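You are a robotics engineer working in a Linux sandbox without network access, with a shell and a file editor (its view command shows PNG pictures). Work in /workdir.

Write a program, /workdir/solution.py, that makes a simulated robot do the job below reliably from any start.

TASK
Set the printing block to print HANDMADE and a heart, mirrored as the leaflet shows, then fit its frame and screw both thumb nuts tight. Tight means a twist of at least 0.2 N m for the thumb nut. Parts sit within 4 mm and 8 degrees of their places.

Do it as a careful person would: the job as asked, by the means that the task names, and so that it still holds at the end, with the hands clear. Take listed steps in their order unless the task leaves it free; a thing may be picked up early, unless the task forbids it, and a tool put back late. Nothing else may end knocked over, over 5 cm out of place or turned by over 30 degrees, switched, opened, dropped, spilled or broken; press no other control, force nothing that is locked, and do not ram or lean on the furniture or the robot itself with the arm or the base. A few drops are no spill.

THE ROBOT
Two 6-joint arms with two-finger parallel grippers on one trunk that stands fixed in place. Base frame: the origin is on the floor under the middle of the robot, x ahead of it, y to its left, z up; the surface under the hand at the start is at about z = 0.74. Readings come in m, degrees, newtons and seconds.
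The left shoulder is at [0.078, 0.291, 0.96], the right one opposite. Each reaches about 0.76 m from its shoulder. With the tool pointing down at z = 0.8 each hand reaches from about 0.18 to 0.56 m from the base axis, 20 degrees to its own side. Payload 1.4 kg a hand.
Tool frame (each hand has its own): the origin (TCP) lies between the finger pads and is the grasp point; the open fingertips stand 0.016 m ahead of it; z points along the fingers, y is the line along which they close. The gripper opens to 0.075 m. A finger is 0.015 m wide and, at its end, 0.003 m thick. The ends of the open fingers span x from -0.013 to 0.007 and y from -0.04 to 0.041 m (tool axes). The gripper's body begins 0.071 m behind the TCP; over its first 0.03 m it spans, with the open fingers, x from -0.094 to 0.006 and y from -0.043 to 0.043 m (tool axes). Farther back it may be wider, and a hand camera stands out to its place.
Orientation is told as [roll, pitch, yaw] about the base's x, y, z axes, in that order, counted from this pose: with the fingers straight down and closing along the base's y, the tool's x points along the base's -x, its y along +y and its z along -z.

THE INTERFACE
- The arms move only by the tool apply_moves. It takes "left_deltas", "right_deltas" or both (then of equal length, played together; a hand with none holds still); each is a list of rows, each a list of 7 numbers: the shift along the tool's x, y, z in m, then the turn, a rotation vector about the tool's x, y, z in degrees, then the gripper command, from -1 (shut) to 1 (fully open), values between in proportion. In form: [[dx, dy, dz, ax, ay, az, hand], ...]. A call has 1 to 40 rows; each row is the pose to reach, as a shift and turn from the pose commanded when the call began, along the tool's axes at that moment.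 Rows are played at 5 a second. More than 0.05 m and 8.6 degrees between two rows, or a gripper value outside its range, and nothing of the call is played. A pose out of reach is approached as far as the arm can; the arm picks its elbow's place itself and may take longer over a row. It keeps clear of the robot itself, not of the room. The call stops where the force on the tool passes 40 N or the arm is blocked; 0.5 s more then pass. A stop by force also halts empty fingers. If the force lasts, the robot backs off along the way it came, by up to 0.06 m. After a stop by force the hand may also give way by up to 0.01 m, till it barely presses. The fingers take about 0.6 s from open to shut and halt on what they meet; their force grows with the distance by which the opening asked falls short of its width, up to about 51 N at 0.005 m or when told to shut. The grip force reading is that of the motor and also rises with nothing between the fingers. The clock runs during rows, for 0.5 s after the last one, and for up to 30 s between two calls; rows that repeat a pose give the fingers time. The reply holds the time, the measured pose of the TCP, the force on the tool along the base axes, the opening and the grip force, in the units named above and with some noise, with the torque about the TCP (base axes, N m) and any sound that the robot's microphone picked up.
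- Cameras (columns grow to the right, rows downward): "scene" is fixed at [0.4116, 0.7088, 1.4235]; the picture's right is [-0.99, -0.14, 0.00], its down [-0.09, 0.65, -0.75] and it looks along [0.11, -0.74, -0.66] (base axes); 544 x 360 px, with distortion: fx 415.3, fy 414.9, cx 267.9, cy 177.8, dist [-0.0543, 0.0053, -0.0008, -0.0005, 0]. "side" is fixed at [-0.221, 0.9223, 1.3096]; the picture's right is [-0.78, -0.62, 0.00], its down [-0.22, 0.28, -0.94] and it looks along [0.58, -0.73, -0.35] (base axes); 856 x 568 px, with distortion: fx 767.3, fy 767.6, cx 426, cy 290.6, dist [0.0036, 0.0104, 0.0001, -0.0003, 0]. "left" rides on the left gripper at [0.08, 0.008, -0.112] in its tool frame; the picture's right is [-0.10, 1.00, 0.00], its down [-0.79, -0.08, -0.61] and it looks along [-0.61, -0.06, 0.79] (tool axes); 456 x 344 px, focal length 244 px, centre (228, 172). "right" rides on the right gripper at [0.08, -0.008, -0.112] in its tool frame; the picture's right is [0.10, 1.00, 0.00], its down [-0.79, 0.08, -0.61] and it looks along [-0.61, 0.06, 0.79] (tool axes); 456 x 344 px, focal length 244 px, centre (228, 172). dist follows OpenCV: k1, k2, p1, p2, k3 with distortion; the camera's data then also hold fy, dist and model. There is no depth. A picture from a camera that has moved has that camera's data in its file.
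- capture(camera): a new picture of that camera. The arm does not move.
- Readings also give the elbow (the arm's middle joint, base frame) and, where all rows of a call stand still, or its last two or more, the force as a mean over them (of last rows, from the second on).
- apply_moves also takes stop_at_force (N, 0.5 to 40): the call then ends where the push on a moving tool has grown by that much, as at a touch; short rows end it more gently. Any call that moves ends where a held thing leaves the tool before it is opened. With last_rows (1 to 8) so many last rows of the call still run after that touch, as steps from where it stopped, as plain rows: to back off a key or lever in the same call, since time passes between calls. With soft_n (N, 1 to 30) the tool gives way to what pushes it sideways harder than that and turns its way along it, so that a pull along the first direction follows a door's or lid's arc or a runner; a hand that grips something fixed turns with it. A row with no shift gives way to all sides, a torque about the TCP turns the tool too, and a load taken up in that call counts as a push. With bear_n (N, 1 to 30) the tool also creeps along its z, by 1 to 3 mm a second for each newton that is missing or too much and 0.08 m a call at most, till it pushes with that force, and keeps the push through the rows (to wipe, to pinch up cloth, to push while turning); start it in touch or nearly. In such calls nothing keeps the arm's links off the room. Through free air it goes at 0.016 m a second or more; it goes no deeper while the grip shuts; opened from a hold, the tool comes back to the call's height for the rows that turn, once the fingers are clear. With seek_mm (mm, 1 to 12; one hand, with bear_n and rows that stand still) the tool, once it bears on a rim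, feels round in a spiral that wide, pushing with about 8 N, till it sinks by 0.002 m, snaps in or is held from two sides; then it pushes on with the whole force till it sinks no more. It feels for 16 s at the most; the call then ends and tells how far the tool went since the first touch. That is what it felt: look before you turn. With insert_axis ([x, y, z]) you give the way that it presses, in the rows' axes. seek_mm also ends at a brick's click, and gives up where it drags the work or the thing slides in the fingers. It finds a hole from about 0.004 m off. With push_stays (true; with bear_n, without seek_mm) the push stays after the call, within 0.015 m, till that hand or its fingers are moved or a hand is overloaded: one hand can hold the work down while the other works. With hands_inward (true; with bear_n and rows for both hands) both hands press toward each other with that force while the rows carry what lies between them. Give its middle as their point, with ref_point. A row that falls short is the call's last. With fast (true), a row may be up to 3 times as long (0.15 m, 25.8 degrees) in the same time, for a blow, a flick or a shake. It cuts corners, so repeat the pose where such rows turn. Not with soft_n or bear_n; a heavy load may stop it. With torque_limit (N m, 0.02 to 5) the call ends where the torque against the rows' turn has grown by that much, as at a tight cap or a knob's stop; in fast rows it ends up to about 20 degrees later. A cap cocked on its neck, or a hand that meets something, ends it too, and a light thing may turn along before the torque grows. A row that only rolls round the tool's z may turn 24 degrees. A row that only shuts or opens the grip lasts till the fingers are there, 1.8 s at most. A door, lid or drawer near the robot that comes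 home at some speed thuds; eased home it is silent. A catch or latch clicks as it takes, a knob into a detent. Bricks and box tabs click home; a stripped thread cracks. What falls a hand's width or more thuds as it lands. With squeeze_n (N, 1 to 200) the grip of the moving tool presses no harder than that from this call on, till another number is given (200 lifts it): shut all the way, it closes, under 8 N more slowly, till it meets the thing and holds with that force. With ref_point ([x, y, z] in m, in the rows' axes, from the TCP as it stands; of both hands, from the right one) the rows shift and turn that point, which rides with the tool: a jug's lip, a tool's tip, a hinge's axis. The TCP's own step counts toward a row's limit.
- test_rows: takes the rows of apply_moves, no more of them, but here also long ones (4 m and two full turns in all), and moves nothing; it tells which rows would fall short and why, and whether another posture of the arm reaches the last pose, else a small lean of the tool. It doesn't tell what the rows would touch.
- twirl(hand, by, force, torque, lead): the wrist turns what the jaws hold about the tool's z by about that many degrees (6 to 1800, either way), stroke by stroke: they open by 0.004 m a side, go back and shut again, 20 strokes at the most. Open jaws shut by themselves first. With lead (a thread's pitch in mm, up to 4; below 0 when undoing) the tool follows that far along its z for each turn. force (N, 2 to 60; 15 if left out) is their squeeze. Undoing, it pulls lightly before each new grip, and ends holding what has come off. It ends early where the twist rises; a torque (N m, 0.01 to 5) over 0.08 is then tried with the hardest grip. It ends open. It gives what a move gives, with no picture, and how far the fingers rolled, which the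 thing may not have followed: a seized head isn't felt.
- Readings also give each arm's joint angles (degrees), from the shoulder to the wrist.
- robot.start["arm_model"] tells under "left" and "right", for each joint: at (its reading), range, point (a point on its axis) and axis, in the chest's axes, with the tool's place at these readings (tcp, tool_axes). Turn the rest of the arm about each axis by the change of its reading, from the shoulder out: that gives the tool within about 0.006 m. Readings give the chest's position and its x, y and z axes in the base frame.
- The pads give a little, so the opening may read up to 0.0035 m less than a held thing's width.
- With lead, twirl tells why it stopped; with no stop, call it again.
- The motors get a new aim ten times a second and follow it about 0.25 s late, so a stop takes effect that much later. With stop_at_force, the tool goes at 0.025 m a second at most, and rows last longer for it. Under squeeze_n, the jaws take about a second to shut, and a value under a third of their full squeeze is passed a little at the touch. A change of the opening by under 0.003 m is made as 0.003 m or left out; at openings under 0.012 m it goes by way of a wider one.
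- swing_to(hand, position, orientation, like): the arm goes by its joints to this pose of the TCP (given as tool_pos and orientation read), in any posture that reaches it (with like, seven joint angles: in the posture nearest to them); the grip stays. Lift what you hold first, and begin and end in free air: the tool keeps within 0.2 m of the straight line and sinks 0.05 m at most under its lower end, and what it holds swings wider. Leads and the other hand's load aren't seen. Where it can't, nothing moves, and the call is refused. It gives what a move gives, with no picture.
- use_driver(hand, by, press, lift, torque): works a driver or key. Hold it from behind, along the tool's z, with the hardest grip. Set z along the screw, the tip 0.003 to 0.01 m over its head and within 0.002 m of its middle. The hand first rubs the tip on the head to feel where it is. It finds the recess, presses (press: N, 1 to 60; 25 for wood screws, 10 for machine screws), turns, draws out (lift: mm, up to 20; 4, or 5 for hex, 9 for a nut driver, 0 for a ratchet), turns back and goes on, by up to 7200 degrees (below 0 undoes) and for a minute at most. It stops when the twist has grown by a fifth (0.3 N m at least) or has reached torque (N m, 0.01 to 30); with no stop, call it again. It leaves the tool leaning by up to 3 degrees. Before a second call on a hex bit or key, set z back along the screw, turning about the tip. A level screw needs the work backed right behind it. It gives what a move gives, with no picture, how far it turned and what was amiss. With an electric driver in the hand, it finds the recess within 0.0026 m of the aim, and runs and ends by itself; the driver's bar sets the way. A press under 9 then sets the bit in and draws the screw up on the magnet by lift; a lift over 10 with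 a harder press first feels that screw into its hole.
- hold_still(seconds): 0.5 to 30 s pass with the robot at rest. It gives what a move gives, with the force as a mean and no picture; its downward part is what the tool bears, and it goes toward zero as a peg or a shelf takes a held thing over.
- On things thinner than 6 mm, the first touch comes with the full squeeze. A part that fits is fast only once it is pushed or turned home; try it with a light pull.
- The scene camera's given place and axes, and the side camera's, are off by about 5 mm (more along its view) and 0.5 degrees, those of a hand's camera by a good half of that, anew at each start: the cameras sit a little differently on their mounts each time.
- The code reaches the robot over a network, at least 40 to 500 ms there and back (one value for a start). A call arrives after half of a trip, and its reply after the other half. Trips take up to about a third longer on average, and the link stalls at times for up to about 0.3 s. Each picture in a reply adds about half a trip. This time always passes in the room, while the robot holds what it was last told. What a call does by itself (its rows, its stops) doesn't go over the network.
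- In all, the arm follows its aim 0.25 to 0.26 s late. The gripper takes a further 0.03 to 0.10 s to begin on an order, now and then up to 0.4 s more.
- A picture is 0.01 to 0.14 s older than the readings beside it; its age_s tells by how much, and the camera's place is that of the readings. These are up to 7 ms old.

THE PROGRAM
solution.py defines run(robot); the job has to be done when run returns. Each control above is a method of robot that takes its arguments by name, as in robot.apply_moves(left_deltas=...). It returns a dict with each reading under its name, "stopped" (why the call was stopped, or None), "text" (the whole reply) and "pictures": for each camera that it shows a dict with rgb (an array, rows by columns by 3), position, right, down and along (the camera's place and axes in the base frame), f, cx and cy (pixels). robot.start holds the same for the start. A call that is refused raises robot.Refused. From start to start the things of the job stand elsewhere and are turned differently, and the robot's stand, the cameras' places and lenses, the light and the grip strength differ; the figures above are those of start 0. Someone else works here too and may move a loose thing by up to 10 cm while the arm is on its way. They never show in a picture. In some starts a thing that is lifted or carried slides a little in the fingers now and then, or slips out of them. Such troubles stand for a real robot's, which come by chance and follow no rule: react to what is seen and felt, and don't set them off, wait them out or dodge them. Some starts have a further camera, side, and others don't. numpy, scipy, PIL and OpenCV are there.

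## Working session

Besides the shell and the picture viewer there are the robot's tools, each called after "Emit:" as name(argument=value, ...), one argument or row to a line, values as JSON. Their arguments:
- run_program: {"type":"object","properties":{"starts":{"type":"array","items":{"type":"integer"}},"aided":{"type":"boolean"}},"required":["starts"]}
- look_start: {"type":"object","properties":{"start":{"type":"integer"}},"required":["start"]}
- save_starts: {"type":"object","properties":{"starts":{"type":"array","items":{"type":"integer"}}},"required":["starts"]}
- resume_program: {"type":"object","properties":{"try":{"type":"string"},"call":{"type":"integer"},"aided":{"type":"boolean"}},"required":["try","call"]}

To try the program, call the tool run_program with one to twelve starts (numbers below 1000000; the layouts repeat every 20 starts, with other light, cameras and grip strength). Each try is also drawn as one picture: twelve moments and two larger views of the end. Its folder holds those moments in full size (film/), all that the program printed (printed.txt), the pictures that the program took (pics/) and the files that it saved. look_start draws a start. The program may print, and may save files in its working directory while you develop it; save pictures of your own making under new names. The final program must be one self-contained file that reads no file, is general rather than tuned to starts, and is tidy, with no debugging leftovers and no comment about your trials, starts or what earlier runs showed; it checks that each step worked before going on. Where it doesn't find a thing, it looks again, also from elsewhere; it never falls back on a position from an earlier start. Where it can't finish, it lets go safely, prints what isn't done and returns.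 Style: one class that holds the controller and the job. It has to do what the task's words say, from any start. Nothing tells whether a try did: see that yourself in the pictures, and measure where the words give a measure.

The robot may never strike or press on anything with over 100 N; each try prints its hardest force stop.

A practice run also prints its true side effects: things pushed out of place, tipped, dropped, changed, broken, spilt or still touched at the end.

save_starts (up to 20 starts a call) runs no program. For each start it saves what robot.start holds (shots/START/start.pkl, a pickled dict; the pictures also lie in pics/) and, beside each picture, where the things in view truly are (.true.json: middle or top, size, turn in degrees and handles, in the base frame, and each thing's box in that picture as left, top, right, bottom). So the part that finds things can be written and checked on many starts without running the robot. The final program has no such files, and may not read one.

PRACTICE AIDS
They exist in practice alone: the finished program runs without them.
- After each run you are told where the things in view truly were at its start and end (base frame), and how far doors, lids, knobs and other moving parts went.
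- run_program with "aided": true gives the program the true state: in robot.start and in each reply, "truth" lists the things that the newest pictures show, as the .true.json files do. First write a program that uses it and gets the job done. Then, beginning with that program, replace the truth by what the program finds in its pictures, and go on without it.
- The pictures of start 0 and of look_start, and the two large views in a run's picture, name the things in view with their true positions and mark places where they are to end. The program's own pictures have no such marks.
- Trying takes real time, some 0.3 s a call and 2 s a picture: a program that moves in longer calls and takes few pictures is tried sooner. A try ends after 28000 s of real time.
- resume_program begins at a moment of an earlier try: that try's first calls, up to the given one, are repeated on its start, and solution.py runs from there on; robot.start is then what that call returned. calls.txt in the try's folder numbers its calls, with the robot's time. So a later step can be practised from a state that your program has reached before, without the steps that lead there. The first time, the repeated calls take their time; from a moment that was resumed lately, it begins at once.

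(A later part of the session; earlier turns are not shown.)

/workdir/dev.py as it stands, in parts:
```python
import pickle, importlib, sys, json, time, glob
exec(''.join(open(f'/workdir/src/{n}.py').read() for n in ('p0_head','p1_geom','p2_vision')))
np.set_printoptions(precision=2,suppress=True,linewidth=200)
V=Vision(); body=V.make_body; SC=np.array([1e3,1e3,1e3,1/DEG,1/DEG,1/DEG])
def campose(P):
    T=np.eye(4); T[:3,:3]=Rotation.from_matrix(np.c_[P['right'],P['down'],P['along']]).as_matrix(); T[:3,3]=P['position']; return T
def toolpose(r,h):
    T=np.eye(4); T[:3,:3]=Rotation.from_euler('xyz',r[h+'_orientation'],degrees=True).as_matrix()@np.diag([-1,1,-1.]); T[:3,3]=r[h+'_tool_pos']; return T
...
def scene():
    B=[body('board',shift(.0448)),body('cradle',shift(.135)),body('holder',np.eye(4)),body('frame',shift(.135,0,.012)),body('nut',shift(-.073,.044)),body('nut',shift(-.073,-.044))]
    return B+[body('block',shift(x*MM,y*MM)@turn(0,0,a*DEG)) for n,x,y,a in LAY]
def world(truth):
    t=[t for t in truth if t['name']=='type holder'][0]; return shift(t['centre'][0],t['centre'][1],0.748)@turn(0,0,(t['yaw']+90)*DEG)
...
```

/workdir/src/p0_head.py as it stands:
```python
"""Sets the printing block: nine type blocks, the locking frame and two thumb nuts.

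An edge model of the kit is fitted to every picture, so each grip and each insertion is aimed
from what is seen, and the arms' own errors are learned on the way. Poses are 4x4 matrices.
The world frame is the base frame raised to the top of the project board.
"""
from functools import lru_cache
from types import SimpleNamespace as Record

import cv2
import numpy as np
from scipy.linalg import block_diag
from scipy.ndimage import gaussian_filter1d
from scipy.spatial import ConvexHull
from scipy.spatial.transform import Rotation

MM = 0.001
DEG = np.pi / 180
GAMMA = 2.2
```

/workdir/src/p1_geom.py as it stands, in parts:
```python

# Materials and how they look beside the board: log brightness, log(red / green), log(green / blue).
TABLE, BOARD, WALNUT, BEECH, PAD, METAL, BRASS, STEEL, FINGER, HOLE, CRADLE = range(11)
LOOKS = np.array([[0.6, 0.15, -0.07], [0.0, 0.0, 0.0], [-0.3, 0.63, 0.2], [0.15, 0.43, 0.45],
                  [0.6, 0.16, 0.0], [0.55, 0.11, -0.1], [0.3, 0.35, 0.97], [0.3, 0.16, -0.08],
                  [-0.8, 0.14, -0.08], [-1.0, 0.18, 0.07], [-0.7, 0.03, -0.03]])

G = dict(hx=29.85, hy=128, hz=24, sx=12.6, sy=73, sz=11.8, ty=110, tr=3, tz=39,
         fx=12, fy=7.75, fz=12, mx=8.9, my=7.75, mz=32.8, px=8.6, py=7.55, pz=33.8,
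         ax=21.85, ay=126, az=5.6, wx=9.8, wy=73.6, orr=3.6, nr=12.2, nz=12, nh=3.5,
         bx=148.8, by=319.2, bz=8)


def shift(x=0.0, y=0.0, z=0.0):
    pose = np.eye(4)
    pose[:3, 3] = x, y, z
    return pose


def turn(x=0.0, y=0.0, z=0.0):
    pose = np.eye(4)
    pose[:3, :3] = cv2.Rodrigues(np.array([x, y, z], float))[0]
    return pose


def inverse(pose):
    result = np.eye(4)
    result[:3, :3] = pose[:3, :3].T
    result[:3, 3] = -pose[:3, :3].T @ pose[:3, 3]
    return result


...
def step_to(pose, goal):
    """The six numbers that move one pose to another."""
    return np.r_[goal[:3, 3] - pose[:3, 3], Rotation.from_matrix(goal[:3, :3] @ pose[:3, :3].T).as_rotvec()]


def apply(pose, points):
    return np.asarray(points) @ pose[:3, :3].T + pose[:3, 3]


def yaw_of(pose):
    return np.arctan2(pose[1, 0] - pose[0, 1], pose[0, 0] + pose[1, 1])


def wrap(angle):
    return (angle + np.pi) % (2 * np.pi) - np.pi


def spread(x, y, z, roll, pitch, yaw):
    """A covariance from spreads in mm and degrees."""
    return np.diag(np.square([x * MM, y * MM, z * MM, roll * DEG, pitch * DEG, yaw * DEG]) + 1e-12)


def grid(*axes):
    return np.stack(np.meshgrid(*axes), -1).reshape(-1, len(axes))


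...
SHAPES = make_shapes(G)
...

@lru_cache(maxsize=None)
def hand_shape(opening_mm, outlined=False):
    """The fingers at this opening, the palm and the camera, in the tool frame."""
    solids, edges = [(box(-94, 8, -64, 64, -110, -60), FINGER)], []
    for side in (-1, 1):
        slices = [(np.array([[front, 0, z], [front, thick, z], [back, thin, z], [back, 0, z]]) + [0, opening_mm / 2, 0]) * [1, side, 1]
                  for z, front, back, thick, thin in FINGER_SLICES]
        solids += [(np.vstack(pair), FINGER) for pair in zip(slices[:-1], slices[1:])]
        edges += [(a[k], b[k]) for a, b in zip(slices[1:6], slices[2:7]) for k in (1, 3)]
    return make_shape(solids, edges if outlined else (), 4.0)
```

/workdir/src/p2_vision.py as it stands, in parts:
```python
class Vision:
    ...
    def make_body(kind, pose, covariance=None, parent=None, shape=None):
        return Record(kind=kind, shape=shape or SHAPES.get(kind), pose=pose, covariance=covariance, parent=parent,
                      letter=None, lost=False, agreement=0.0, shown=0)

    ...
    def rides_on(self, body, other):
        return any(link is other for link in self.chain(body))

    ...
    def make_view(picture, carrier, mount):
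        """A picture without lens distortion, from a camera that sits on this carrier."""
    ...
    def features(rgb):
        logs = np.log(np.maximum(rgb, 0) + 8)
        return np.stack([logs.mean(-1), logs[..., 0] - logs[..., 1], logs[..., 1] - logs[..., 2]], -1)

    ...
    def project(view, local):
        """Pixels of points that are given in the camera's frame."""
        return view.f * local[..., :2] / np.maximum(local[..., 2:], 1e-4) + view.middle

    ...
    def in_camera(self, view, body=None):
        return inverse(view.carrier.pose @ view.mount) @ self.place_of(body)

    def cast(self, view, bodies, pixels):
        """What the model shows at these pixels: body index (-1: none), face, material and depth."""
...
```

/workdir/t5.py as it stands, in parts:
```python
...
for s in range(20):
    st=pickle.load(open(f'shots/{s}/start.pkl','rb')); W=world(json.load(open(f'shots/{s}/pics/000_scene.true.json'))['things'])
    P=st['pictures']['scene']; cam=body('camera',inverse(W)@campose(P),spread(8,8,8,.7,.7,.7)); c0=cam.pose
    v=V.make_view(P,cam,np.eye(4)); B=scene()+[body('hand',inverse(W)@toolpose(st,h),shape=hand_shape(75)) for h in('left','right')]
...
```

View /workdir/tmp/a.png

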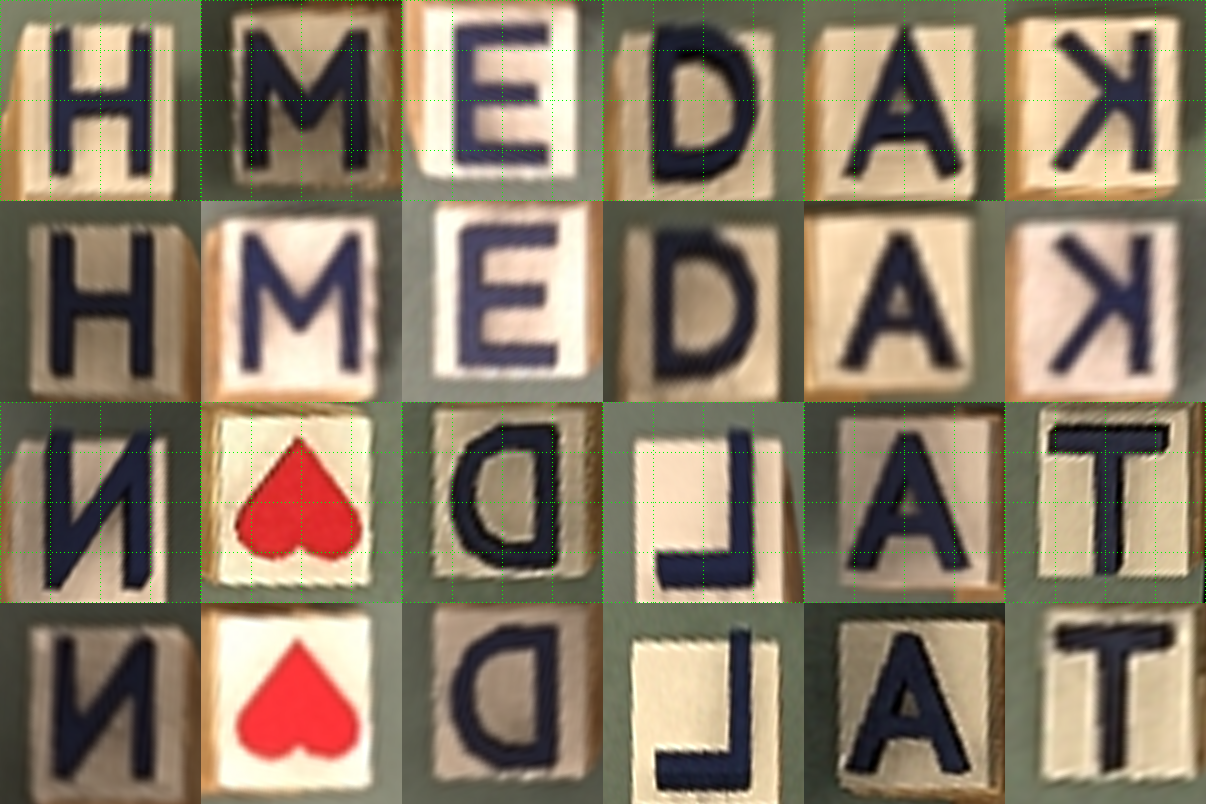

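```bash
cd /workdir && python3 - <<'EOF'
s=open('src/p1_geom.py').read()
a=s.index('# Materials'); b=s.index('G = dict')
s=s[:a]+'''# Materials and how they look beside the board: log brightness, log(red / green), log(green / blue).
TABLE, BOARD, WALNUT, BEECH, PAD, METAL, BRASS, STEEL, FINGER, HOLE, CRADLE, NAVY, RED = range(13)
LOOKS = np.array([[0.55, 0.10, -0.09], [0.0, 0.0, 0.0], [-0.55, 0.45, 0.14], [-0.2, 0.32, 0.32], [0.5, 0.13, -0.02],
                  [0.55, 0.10, -0.09], [-0.15, 0.31, 0.68], [0.25, 0.12, -0.08], [-0.65, 0.11, -0.08],
                  [-1.3, 0.15, 0.1], [-0.85, 0.0, 0.0], [-0.8, 0.05, -0.45], [-0.2, 1.3, -0.1]])
LOOK_WIDTHS = np.array([0.4, 0.06, 0.08])
ALSO_SHOWS = {BOARD: [CRADLE], CRADLE: [BOARD], PAD: [TABLE, NAVY, RED], METAL: [PAD], TABLE: [PAD, FINGER]}

# The raised type as seen from above with its top up: strokes in mm, to the right and up.
GLYPHS = {"H": [[(-4.1, -7), (-4.1, 7)], [(4.1, -7), (4.1, 7)], [(-4, 0), (4, 0)]],
          "A": [[(-4.8, -7), (0, 6.7), (4.8, -7)], [(-3, -2.4), (3, -2.4)]],
          "N": [[(-4, 6.7), (-4, -6.7), (4, 6.7), (4, -6.7)]],
          "D": [[(4, 6.2), (0, 6.2), (-3.3, 4), (-4.4, 0), (-3.3, -4), (0, -6.2), (4, -6.2), (4, 6.2)]],
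          "M": [[(-5, -7), (-5, 6.7), (0, -2), (5, 6.7), (5, -7)]],
          "E": [[(-4.4, 6.2), (3.7, 6.2), (3.7, -6.2), (-4.4, -6.2)], [(3.7, 0), (-3, 0)]],
          "K": [[(4, 7), (4, -7)], [(-4, 6.3), (2, 0.5), (-4, -6.5)]],
          "L": [[(4, 7), (4, -6.2), (-4.4, -6.2)]],
          "T": [[(-5.3, 6.2), (5.3, 6.2)], [(0, 6.2), (0, -7)]],
          "heart": [[(0, -5.2), (-5.2, 1.6), (-4.6, 4), (-2.6, 4.7), (0, 3.6), (2.6, 4.7), (4.6, 4), (5.2, 1.6), (0, -5.2)]]}
SAME_UPSIDE_DOWN = "H", "N"

'''+s[b:]
s+='''@lru_cache(maxsize=None)
def glyph_image(letter):
    """The letter's ink over the pad, at 2 pixels a mm."""
    image = np.zeros((128, 112), np.float32)
    strokes = [np.round(np.array(stroke) * [8, -8] + [55.5, 63.5]).astype(np.int32) for stroke in GLYPHS[letter]]
    cv2.polylines(image, strokes, False, 1.0, 18)
    if letter == "heart":
        cv2.fillPoly(image, strokes, 1.0)
    return cv2.GaussianBlur(cv2.resize(image, (28, 32), interpolation=cv2.INTER_AREA), (0, 0), 1.0)


'''
open('src/p1_geom.py','w').write(s)
EOF
cat > src/p3_search.py <<'EOF'
class Search:
    # ------------------------------------------------------------------ finding things by their colours

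    def colour_scores(self, view, bodies):
        """For each pixel and material, how well they agree (-1 to 1); 0 where a hand is in the way."""
        if view.scores is None:
            looks = self.features(cv2.GaussianBlur(view.rgb, (0, 0), 0.7))
            material = self.render(view, [b for b in bodies if b.kind in ("board", "hand")], 4)[2]
            sample = looks[2::4, 2::4][material == BOARD]
            if len(sample) > 200:
                view.carrier.green = np.median(sample[sample[:, 1] <= np.median(sample[:, 1])], axis=0)
            looks -= view.carrier.green
            distance = np.stack([np.sum(np.square((looks - look) / LOOK_WIDTHS), -1) for look in LOOKS.astype(np.float32)], -1)
            scores = np.exp(-0.25 * (distance - distance.min(-1, keepdims=True)))
            view.scores = np.stack([scores[..., [k] + ALSO_SHOWS.get(k, [])].max(-1) for k in range(len(LOOKS))], -1) * 2 - 1
            view.free = cv2.resize((material != FINGER).astype(np.uint8), tuple(view.size), interpolation=cv2.INTER_NEAREST)
            view.scores *= view.free[..., None]
        return view.scores

    def render(self, view, bodies, step):
        """The model's picture at every so many pixels."""
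        columns, rows = (np.arange(step // 2, size, step, dtype=float) for size in view.size)
        return self.cast(view, bodies, grid(columns, rows).reshape(len(rows), len(columns), 2))

    def align_roughly(self, view, bodies, span):
        """Turns the camera by up to this angle so that the model's colours cover the picture's."""
        width, height = view.size
        pixels = grid(np.arange(-40.0, width + 40, 5), np.arange(-40.0, height, 5))
        material = self.cast(view, [b for b in bodies if b.kind != "hand" and not self.rides_on(b, view.carrier)], pixels)[2]
        scores = self.colour_scores(view, bodies)
        scores = ((scores - scores[view.free > 0].mean(0)) * view.free[..., None]).astype(np.float32)
        rays, best, step = self.rays(view, pixels), np.zeros(3), span / 3
        steps = grid(*[np.arange(-3, 4)] * 3)
        for blur in (4, 2, 1):
            soft = np.pad(cv2.GaussianBlur(scores, (0, 0), blur), ((1, 1), (1, 1), (0, 0)))
            tries = best + steps * step
            spots = self.project(view, rays @ Rotation.from_rotvec(tries).as_matrix()).round().astype(int) + 1
            total = soft[spots[..., 1].clip(0, height + 1), spots[..., 0].clip(0, width + 1), material].sum(1)
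            best, step = tries[np.argmax(total)], step / 3
        view.carrier.pose = view.carrier.pose @ view.mount @ turn(*best) @ inverse(view.mount)

    def ground_point(self, view, pixel, height):
        """Where the ray through this pixel meets the level plane at this height."""
        camera = view.carrier.pose @ view.mount
        ray = self.rays(view, np.asarray(pixel, float)) @ camera[:3, :3].T
        return camera[:3, 3] + ray * ((height - camera[2, 3]) / np.minimum(ray[..., 2:], -1e-3))

    def coverage(self, view, bodies, body):
        """How well the colours agree where the model shows this body (-1 to 1), and what share of it shows."""
        outline = self.project(view, apply(self.in_camera(view, body), body.shape.corners))
        low, high = outline.min(0), outline.max(0)
        pixels = grid(*np.linspace(low, high, 30).T)
        pixels = pixels[self.cast(view, [body], pixels)[0] == 0]
        inside = pixels[np.all((pixels >= 0) & (pixels <= view.size - 1), axis=1)]
        index, _, material, _ = self.cast(view, [body] + [b for b in bodies if b is not body], inside)
        columns, rows = inside[index == 0].round().astype(int).T
        if not len(rows):
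            return 0.0, 0.0
        return self.colour_scores(view, bodies)[rows, columns, material[index == 0]].mean(), len(rows) / len(pixels)

    def stray_blobs(self, view, bodies, kind):
        """Pixel middles of the patches in this kind's colour that no known body accounts for, largest first."""
        material, shape = MAIN_MATERIAL[kind], SHAPES[kind]
        mask = self.colour_scores(view, bodies)[..., material] > 0.8
        shown = self.render(view, bodies, 2)[2]
        known = np.isin(shown, (BOARD, CRADLE, TABLE) if kind != "frame" else (BOARD, CRADLE), invert=True)
        mask &= cv2.resize(cv2.dilate(known.astype(np.uint8), np.ones((3, 3))), tuple(view.size), interpolation=cv2.INTER_NEAREST) == 0
        count, _, stats, middles = cv2.connectedComponentsWithStats(cv2.morphologyEx(mask.astype(np.uint8), cv2.MORPH_CLOSE, np.ones((3, 3))))
        points = self.ground_point(view, middles, shape.middle[2])
        area = stats[:, 4] * (apply(inverse(view.carrier.pose @ view.mount), points)[:, 2] / view.f / shape.radius) ** 2
        on_board = apply(inverse(self.board.pose), points)
        keep = (np.abs(on_board[:, 1]) < 0.45) & (on_board[:, 0] > -0.28) & (on_board[:, 0] < 0.16) & (area > 0.08) & (stats[:, 4] > 8)
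        return [middles[k] for k in np.argsort(-area) if k and keep[k]]

    def match(self, view, bodies, kind, poses, reach):
        """Slides each pose over the picture by up to reach pixels. Returns the best pose and its merit (up to 1)."""
        trial = self.make_body(kind, poses[0])
        middle = apply(self.in_camera(view, trial), trial.shape.middle)
        radius = view.f * trial.shape.radius * np.linalg.norm(middle) / middle[2] ** 2
        step = max(1.0, radius / 40)
        half, slide = int(radius / step) + 4, int(np.ceil(reach / step))
        centre, line = self.project(view, middle), np.arange(-half - slide, half + slide + 1) * step
        window = (centre + grid(line, line).reshape(len(line), len(line), 2)).astype(np.float32)
        scores = self.colour_scores(view, bodies)
        materials = {part.material for part in trial.shape.parts}
        patches = {k: cv2.remap(np.ascontiguousarray(scores[..., k], np.float32), window, None, cv2.INTER_LINEAR) for k in materials}
        index, _, material, depth = self.cast(view, [b for b in bodies if b.kind not in ("board", "cradle")], window)
        rim = np.where(index < 0, -np.maximum(patches[MAIN_MATERIAL[kind]], 0), 0).astype(np.float32)
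        for patch in patches.values():
            patch[index >= 0] = np.where(depth < middle[2], 0, -0.3)[index >= 0]
        best = (-np.inf, poses[0], None, 1)
        for trial.pose in poses:
            index, _, material, _ = self.cast(view, [trial], window[slide:-slide, slide:-slide])
            inside = (index == 0).astype(np.float32)
            total = cv2.matchTemplate(rim, cv2.dilate(inside, np.ones((7, 7))) - inside, cv2.TM_CCORR)
            for k in materials:
                total += cv2.matchTemplate(patches[k], (material == k).astype(np.float32), cv2.TM_CCORR)
            _, peak, _, spot = cv2.minMaxLoc(total)
            if peak > best[0]:
                best = (peak, trial.pose, (np.array(spot) - slide) * step, inside.sum())
        peak, pose, slid, area = best
        height = apply(pose, trial.shape.middle)[2]
        return shift(*(self.ground_point(view, centre + slid, height) - self.ground_point(view, centre, height))) @ pose, peak / max(area, 1)

    @staticmethod
    def resting_pose(kind, rest, yaw, point, height):
        """The pose of a thing that lies that way up, with its middle over this point."""
        shape, pose = SHAPES[kind], turn(0, 0, yaw) @ rest
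        pose[:2, 3] = point[:2] - apply(pose, shape.middle)[:2]
        pose[2, 3] = height - apply(pose, shape.corners)[:, 2].min()
        return pose

    def locate(self, view, bodies, kind, pixel, rests=(np.eye(4),)):
        """The pose in which a thing of this kind best explains the patch at this pixel, and its merit."""
        shape, found = SHAPES[kind], []
        under = [b for b in bodies if b.kind == "holder" and self.cast(view, [b], pixel[None])[0][0] == 0]
        heights = (0.0, CRADLE_TOP, HOLDER_TOP) if kind == "frame" else (0.0, HOLDER_TOP) if under else (0.0,)
        for rest, height in product(rests, heights):
            lift = apply(self.resting_pose(kind, rest, 0, np.zeros(2), height), shape.middle)[2]
            point = self.ground_point(view, pixel, lift)
            reach = 0.6 * shape.radius * view.f / np.linalg.norm(point - (view.carrier.pose @ view.mount)[:3, 3])
            step = 20 * DEG if shape.radius < 0.05 else 6 * DEG
            circle_of_turns = np.pi if abs(rest[2, 2]) > 0.9 else 2 * np.pi
            yaws = np.arange(0, circle_of_turns, step) - np.pi / 2 if kind != "nut" or abs(rest[2, 2]) < 0.9 else [0.0]
            for _ in range(2):
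                pose, merit = self.match(view, bodies, kind, [self.resting_pose(kind, rest, yaw, point, height) for yaw in yaws], reach)
                point, reach, step = apply(pose, shape.middle), reach / 3, step / 4
                yaws = yaw_of(pose @ inverse(rest)) + step * np.arange(-2, 3)
            found.append((merit, pose))
        merit, pose = max(found, key=lambda pair: pair[0])
        return pose, merit

    def read_letter(self, view, bodies, block):
        """The letter on a block, whether the block is the other way round than its pose says, and how sure that is."""
        pose = self.in_camera(view, block)
        eye = inverse(pose)[:3, 3] - [0, 0, 35 * MM]
        right, up = grid((np.arange(34) - 16.5) / 2, (18.5 - np.arange(38)) / 2).T
        pixels = self.project(view, apply(pose, np.c_[up, -right, np.full(len(up), 35.0)] * MM)).reshape(38, 34, 2)
        probes = pixels[4:-4:7, 4:-4:6]
        if (eye[2] < 0.45 * np.linalg.norm(eye) or view.f * eye[2] / (eye @ eye) < 0.55 / MM or pixels.min() < 0 or np.any(pixels > view.size - 1)
                or np.any(self.cast(view, [block] + [b for b in bodies if b is not block], probes)[0] != 0)):
            return None, False, 0.0
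        ink = -cv2.remap(view.rgb[..., 1].copy(), pixels.astype(np.float32), None, cv2.INTER_CUBIC)
        merits = sorted(((cv2.matchTemplate(ink[::way, ::way].copy(), glyph_image(letter), cv2.TM_CCOEFF_NORMED).max(), letter, way < 0)
                         for letter in GLYPHS for way in ((1,) if letter in SAME_UPSIDE_DOWN else (1, -1))), reverse=True)
        return merits[0][1], merits[0][2], (merits[0][0] - merits[1][0]) * (merits[0][0] > 0.55)

EOF
python3 - <<'EOF'
s=open('/workdir/src/p1_geom.py').read()
s=s.replace('ALSO_SHOWS =','MAIN_MATERIAL = {"board": BOARD, "holder": WALNUT, "frame": METAL, "block": BEECH, "nut": BRASS}\nCRADLE_TOP, HOLDER_TOP = 12 * MM, 24 * MM\nALSO_SHOWS =')
open('/workdir/src/p1_geom.py','w').write(s)
s=open('/workdir/src/p0_head.py').read().replace('from types','from itertools import product\nfrom types'); open('/workdir/src/p0_head.py','w').write(s)
s=open('/workdir/dev.py').read().replace("'p2_vision')))","'p2_vision','p3_search')))\nclass VV(Vision,Search): pass").replace('V=Vision()','V=VV()'); open('/workdir/dev.py','w').write(s)
EOF
cat > t7.py <<'EOF'
exec(open('dev.py').read())
for s in range(20):
    t0=time.time()
    st=pickle.load(open(f'shots/{s}/start.pkl','rb')); W=shift(0,0,-.748)@world(json.load(open(f'shots/{s}/pics/000_scene.true.json'))['things'])
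    P=st['pictures']['scene']; cam=body('camera',shift(0,0,-.748)@campose(P),spread(8,8,8,.7,.7,.7))
    v=V.make_view(P,cam,np.eye(4)); hands=[body('hand',shift(0,0,-.748)@toolpose(st,h),shape=hand_shape(75)) for h in('left','right')]
    V.board=body('board',shift(.5,0,0)); V.colour_scores(v,[V.board]+hands)
    b=V.stray_blobs(v,hands,'board')[0]
    V.board.pose,m=V.locate(v,hands,'board',b); V.board.covariance=spread(20,40,0,0,0,3); B=hands+[V.board]
    E,_=V.fit(v,B,[cam,V.board],(10,6,4,3,2))
    out=f'{s} board {m:.2f} {step_to(W@shift(.0448),V.board.pose)[[0,1,5]]*SC[[0,1,5]]} {E.good.mean():.2f}'
    Wi=inverse(V.board.pose@shift(-.0448)); T=scene()
    for kind in ('holder','frame','nut','block'):
        out+=f'\n   {kind}:'
        for px in V.stray_blobs(v,B,kind):
            pose,m=V.locate(v,B,kind,px)
            d=min((step_to(t.pose,Wi@pose) for t in T if t.kind==kind),key=lambda d:np.linalg.norm(d[:2]))
            out+=f' [{m:.2f} {np.linalg.norm(d[:2])*1e3:.0f} {d[2]*1e3:.0f} {wrap(2*d[5])/2/DEG:.0f}]'
            if m>0.3: B.append(body(kind,pose))
    print(out.replace('\n   ',' ',3),'%.1fs'%(time.time()-t0))
EOF
OMP_NUM_THREADS=1 python3 t7.py
```

```text
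0 board 0.53 [-6.57  7.83 -0.29] 1.00 holder: [0.89 6 -0 -1] frame: [0.81 18 -12 1] nut: [0.37 4 0 -11] [0.29 3 0 -1]
   block: [0.80 2 -0 7] [0.51 2 -0 3] [0.76 1 -0 -4] [0.61 1 -0 -14] [0.68 1 -0 -16] [0.63 3 -0 8] [0.70 4 -0 4] [0.74 4 -0 12] [0.83 3 -0 0] [0.78 5 -0 -1] [0.77 5 -0 5] [0.71 5 -0 -3] [-0.59 137 -0 86] 1.5s
1 board 0.50 [-18.36   0.43   0.62] 0.88 holder: [0.79 3 -0 1] frame: [0.19 303 -12 -53] [0.83 4 -0 -1] nut: [0.07 5 -0 -1] [-0.05 4 -0 -11]
   block: [0.02 142 -0 60] [0.67 4 -0 14] [0.70 3 -0 37] [0.64 4 -0 1] [0.61 1 -0 3] [0.70 2 -0 23] [0.58 3 -0 31] [-0.05 140 -0 -14] [0.43 6 -0 -56] [0.58 4 -0 15] [0.62 2 -0 -6] [0.50 2 -0 42] [0.22 3 -0 67] 1.9s
2 board 0.49 [-12.06 -11.98  -0.46] 0.85 holder: [0.74 10 -0 -0] frame: [0.83 6 -0 -0] [0.20 334 -12 60] nut: [0.18 4 -0 -4] [-0.02 4 -0 -9]
   block: [0.60 0 -0 -26] [0.76 3 -0 -39] [0.62 6 -0 -31] [0.54 5 -0 -29] [-0.15 148 -0 -52] [0.09 136 -0 -38] [0.50 2 -0 -33] [0.71 5 -0 -35] [0.58 5 -0 9] [0.54 3 -0 67] [0.62 4 -0 15] [0.58 5 -0 13] [0.58 5 -0 3] [0.54 6 -0 -49] 1.9s
3 board 0.56 [-3.59  0.71 -0.75] 0.99 holder: [0.82 4 -0 0] frame: [0.83 4 -0 0] nut: [0.10 1 -0 -11] [-0.16 6 -0 -11]
   block: [0.76 2 -0 -34] [0.79 2 -0 -23] [0.75 1 -0 -14] [0.72 1 -0 -11] [0.71 3 -0 -7] [0.68 2 -0 -17] [0.72 2 -0 -35] [0.46 6 -0 -31] [0.77 5 -0 -1] [0.69 5 -0 7] [0.67 2 -0 2] [0.63 5 -0 -5] [-0.02 139 -0 -34] [-0.00 150 -0 50] 1.5s
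4 board 0.61 [-3.64 -4.21 -0.22] 0.97 holder: [0.81 6 -0 0] frame: [0.86 12 -12 0] nut: [0.46 3 -0 10] [0.41 4 -0 -10]
   block: [0.77 1 -0 -35] [0.69 2 -0 -32] [0.72 3 -0 1] [0.51 2 -0 5] [0.70 3 -0 1] [0.64 2 -0 -37] [0.68 7 -0 3] [0.54 6 -0 -1] [0.65 5 -0 -1] [0.64 6 -0 2] [0.65 6 -0 2] [0.61 6 -0 -5] 1.4s
5 board 0.51 [-1.66 11.06 -0.56] 1.00 holder: [0.82 3 -0 1] frame: [0.84 4 -0 1] nut: [0.17 2 -0 -12] [0.08 2 -0 -7]
   block: [0.72 1 -0 -7] [0.75 1 -0 -15] [0.68 2 -0 -15] [0.70 3 -0 1] [0.63 2 -0 -3] [0.65 2 -0 -3] [0.68 3 -0 -6] [0.53 5 -0 -2] [0.69 4 -0 -4] [0.71 5 -0 -11] [0.68 4 -0 -9] [0.75 4 -0 -2] [-0.18 139 -0 -35] [-0.25 149 -0 -16] 1.4s
6 board 0.57 [3.37 1.51 0.02] 0.90 holder: [0.83 2 -0 1] frame: [0.82 3 -0 -1] nut: [0.11 1 -0 -9] [-0.02 1 -0 -9]
   block: [0.74 1 -0 -37] [0.76 2 -0 -29] [0.66 3 -0 -5] [0.75 3 -0 -27] [0.69 2 -0 -25] [0.73 2 -0 -21] [0.69 1 -0 -13] [0.52 3 -0 -29] [-0.04 141 -0 -32] [0.74 3 -0 -18] [0.75 3 -0 -4] [0.73 3 -0 -26] [0.74 3 -0 -21] [-0.14 146 -0 -38] 1.5s
7 board 0.58 [-0.21 -1.43 -0.06] 0.99 holder: [0.87 3 -0 -0] frame: [0.85 1 -0 -0] nut: [0.34 1 -0 -4] [0.32 2 -0 1]
   block: [0.76 1 -0 -2] [0.78 1 -0 3] [0.65 1 -0 1] [0.73 1 -0 -11] [0.75 1 -0 -20] [0.65 2 -0 5] [0.66 0 -0 2] [0.53 1 -0 -9] [0.72 1 -0 -8] [0.66 1 -0 -1] [0.69 1 -0 4] [0.69 1 -0 -4] 1.4s
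8 board 0.56 [-15.26   3.13   0.71] 0.96 holder: [0.78 4 -0 0] frame: [0.84 6 12 0] nut: [-0.02 3 -0 -13] [-0.04 3 -0 -13]
   block: [-0.04 143 -0 -76] [0.12 142 -0 8] [0.64 3 -0 -28] [0.68 2 -0 -37] [0.58 4 -0 -28] [0.64 1 -0 -30] [0.61 2 -0 -35] [0.39 2 -0 -22] [0.64 3 -0 -55] [0.59 3 -0 -29] [0.54 3 -0 -39] [0.52 3 -0 -56] [0.52 4 -0 -66] [0.49 3 -0 -33] 1.4s
9 board 0.53 [ 5.5  -8.89 -0.02] 1.00 holder: [0.89 3 -0 0] frame: [0.84 7 12 0] nut: [0.37 1 -0 -10] [0.25 2 -0 5] [-0.57 227 -0 -10] [-0.53 213 -0 5] [-0.50 259 -0 -5] [-0.54 172 -0 -5]
   block: [0.79 3 -0 -12] [0.75 1 -0 12] [0.74 3 -0 14] [0.76 0 -0 -10] [0.72 2 -0 4] [0.73 0 -0 12] [0.59 2 -0 0] [0.83 2 -0 3] [0.85 2 -0 0] [0.74 2 -0 3] [0.72 1 -0 -4] [0.79 1 -0 1] [-0.27 142 -0 57] 1.5s
10 board 0.52 [-13.33  -3.67   0.43] 0.84 holder: [0.74 7 -0 -0] frame: [0.22 335 -12 66] [0.82 4 -0 -0] nut: [0.13 4 -0 -10] [-0.13 3 -0 -10]
   block: [-0.22 148 -0 -3] [0.60 4 -0 60] [0.53 2 -0 -22] [0.51 3 -0 -24] [0.55 2 -0 73] [0.50 4 -0 70] [-0.02 138 -0 -34] [0.57 4 -0 7] [0.54 3 -0 -36] [0.51 4 -0 13] [0.50 3 -0 -31] [0.49 3 -0 76] [0.56 4 -0 -38] [0.47 5 -0 -10] 1.9s
11 board 0.55 [ 7.65 -6.37  0.3 ] 0.91 holder: [0.87 2 -0 1] frame: [0.83 8 -12 1] nut: [0.46 1 0 3]
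   block: [0.73 1 -0 1] [0.74 1 -0 17] [0.63 2 -0 -5] [0.63 2 -0 32] [0.75 1 -0 -5] [0.64 2 -0 -4] [0.55 1 -0 -2] [0.75 2 -0 -7] [0.59 1 -0 -11] [0.65 1 -0 6] [0.61 2 -0 -1] [0.00 136 -0 55] 1.4s
12 board 0.55 [-6.02 -1.37 -0.3 ] 1.00 holder: [0.90 7 -0 -0] frame: [0.81 14 -12 -0] nut: [0.37 3 0 1] [0.32 2 0 -9]
   block: [0.86 2 -0 9] [0.86 1 -0 -2] [0.81 2 -0 1] [0.77 1 -0 8] [0.80 1 -0 10] [0.82 2 -0 0] [0.70 3 -0 -1] [0.60 5 -0 1] [0.78 3 -0 -4] [0.74 4 -0 2] [0.66 5 -0 -6] [0.73 4 -0 7] 1.4s
13 board 0.50 [-2.86 13.74 -0.11] 0.95 holder: [0.83 3 -0 1] frame: [0.71 18 -12 1] nut: [0.12 3 -0 -8] [0.03 5 -0 -8]
   block: [0.78 2 -0 0] [0.77 3 -0 -9] [0.57 3 -0 -1] [0.51 1 -0 -4] [0.67 3 -0 -28] [0.69 2 -0 -11] [0.82 6 -0 -13] [0.64 7 -0 -22] [0.75 6 -0 -20] [0.75 6 -0 -12] [0.48 7 -0 -18] [0.61 6 -0 -5] [-0.30 145 -0 -12] [-0.18 143 -0 -31] 1.4s
14 board 0.47 [ 8.73  5.54 -0.48] 0.97 holder: [0.84 5 -0 -0] frame: [0.87 3 -0 -0] nut: [0.26 2 -0 1] [0.29 2 -0 -9]
   block: [0.70 1 -0 -7] [0.72 1 -0 -7] [0.68 2 -0 -5] [0.68 1 -0 1] [0.71 2 -0 -6] [0.69 1 -0 -25] [0.76 3 -0 -3] [0.73 3 -0 2] [0.60 3 -0 -9] [0.72 4 -0 -1] [0.69 4 -0 4] [0.74 4 -0 -4] [-0.15 133 -0 58] [-0.28 157 -0 52] 1.4s
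15 board 0.60 [-3.55 -7.87 -0.28] 0.88 holder: [0.76 7 -0 -1] frame: [0.81 18 -12 0] [0.14 375 -12 63] nut: [0.14 3 -0 2] [-0.01 3 -0 -13]
   block: [0.63 0 -0 -33] [0.56 1 -0 -25] [0.61 2 -0 -25] [0.61 5 -0 -23] [-0.21 142 -0 4] [0.47 3 -0 -27] [0.59 4 -0 -29] [0.47 1 -0 -32] [0.53 4 -0 -39] [0.54 4 -0 -16] [0.59 4 -0 10] [0.01 138 -0 -37] [0.53 3 -0 4] [0.48 3 -0 -8] 1.9s
16 board 0.53 [-7.38  1.4  -0.09] 0.87 holder: [0.83 6 -0 -0] frame: [0.84 17 -12 -0] nut: [0.50 4 -0 -7] [0.24 3 -0 -12]
   block: [0.72 3 -0 6] [0.73 2 -0 23] [0.67 1 -0 1] [0.69 2 -0 -11] [0.47 2 -0 -2] [0.64 2 -0 -6] [0.71 5 -0 -9] [0.73 5 -0 -3] [0.62 4 -0 2] [0.73 4 -0 0] [0.68 5 -0 0] [0.69 5 -0 -2] [-0.28 136 -0 -31] 1.5s
17 board 0.53 [ 5.59 -0.57  0.17] 0.93 holder: [0.83 7 -0 -0] frame: [0.82 8 -0 -0] nut: [0.11 6 -0 7] [0.15 6 -0 -13]
   block: [0.65 1 -0 -1] [0.59 3 -0 -9] [0.72 2 -0 -16] [0.71 2 -0 -8] [0.72 3 -0 -10] [0.65 2 -0 1] [0.65 6 -0 -17] [0.74 5 -0 5] [0.57 5 -0 2] [0.70 5 -0 -17] [0.68 4 -0 -0] [0.70 4 -0 2] [-0.27 144 -0 -47] [-0.23 129 -0 69] 1.4s
18 board 0.60 [ 3.77 -2.82 -0.29] 0.98 holder: [0.80 5 -0 0] frame: [0.86 3 -0 0] nut: [0.12 2 0 -10] [-0.09 1 0 -10]
   block: [0.64 3 -0 -10] [0.69 2 -0 -23] [0.68 1 -0 -13] [0.67 2 -0 -26] [0.69 2 -0 -36] [0.57 4 -0 -7] [0.47 2 -0 5] [0.65 2 -0 6] [0.63 1 -0 -4] [-0.03 140 -0 -13] [0.63 4 -0 -2] [0.68 4 -0 -10] [-0.14 150 -0 46] [0.55 1 -0 -12] 1.5s
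19 board 0.55 [ 0.79 -0.56  0.28] 0.85 holder: [0.80 9 -0 -0] frame: [0.85 6 -0 -0] [0.23 410 12 60] nut: [0.56 5 -0 -13] [0.34 4 -0 -8]
   block: [0.66 1 -0 -18] [0.64 2 -0 -5] [0.69 2 -0 -15] [0.70 2 -0 -17] [0.48 2 -0 -13] [0.65 2 -0 -7] [0.71 7 -0 5] [0.63 6 -0 1] [0.71 6 -0 -1] [0.60 6 -0 1] [0.68 6 -0 -3] [0.69 7 -0 9] 2.0s
```

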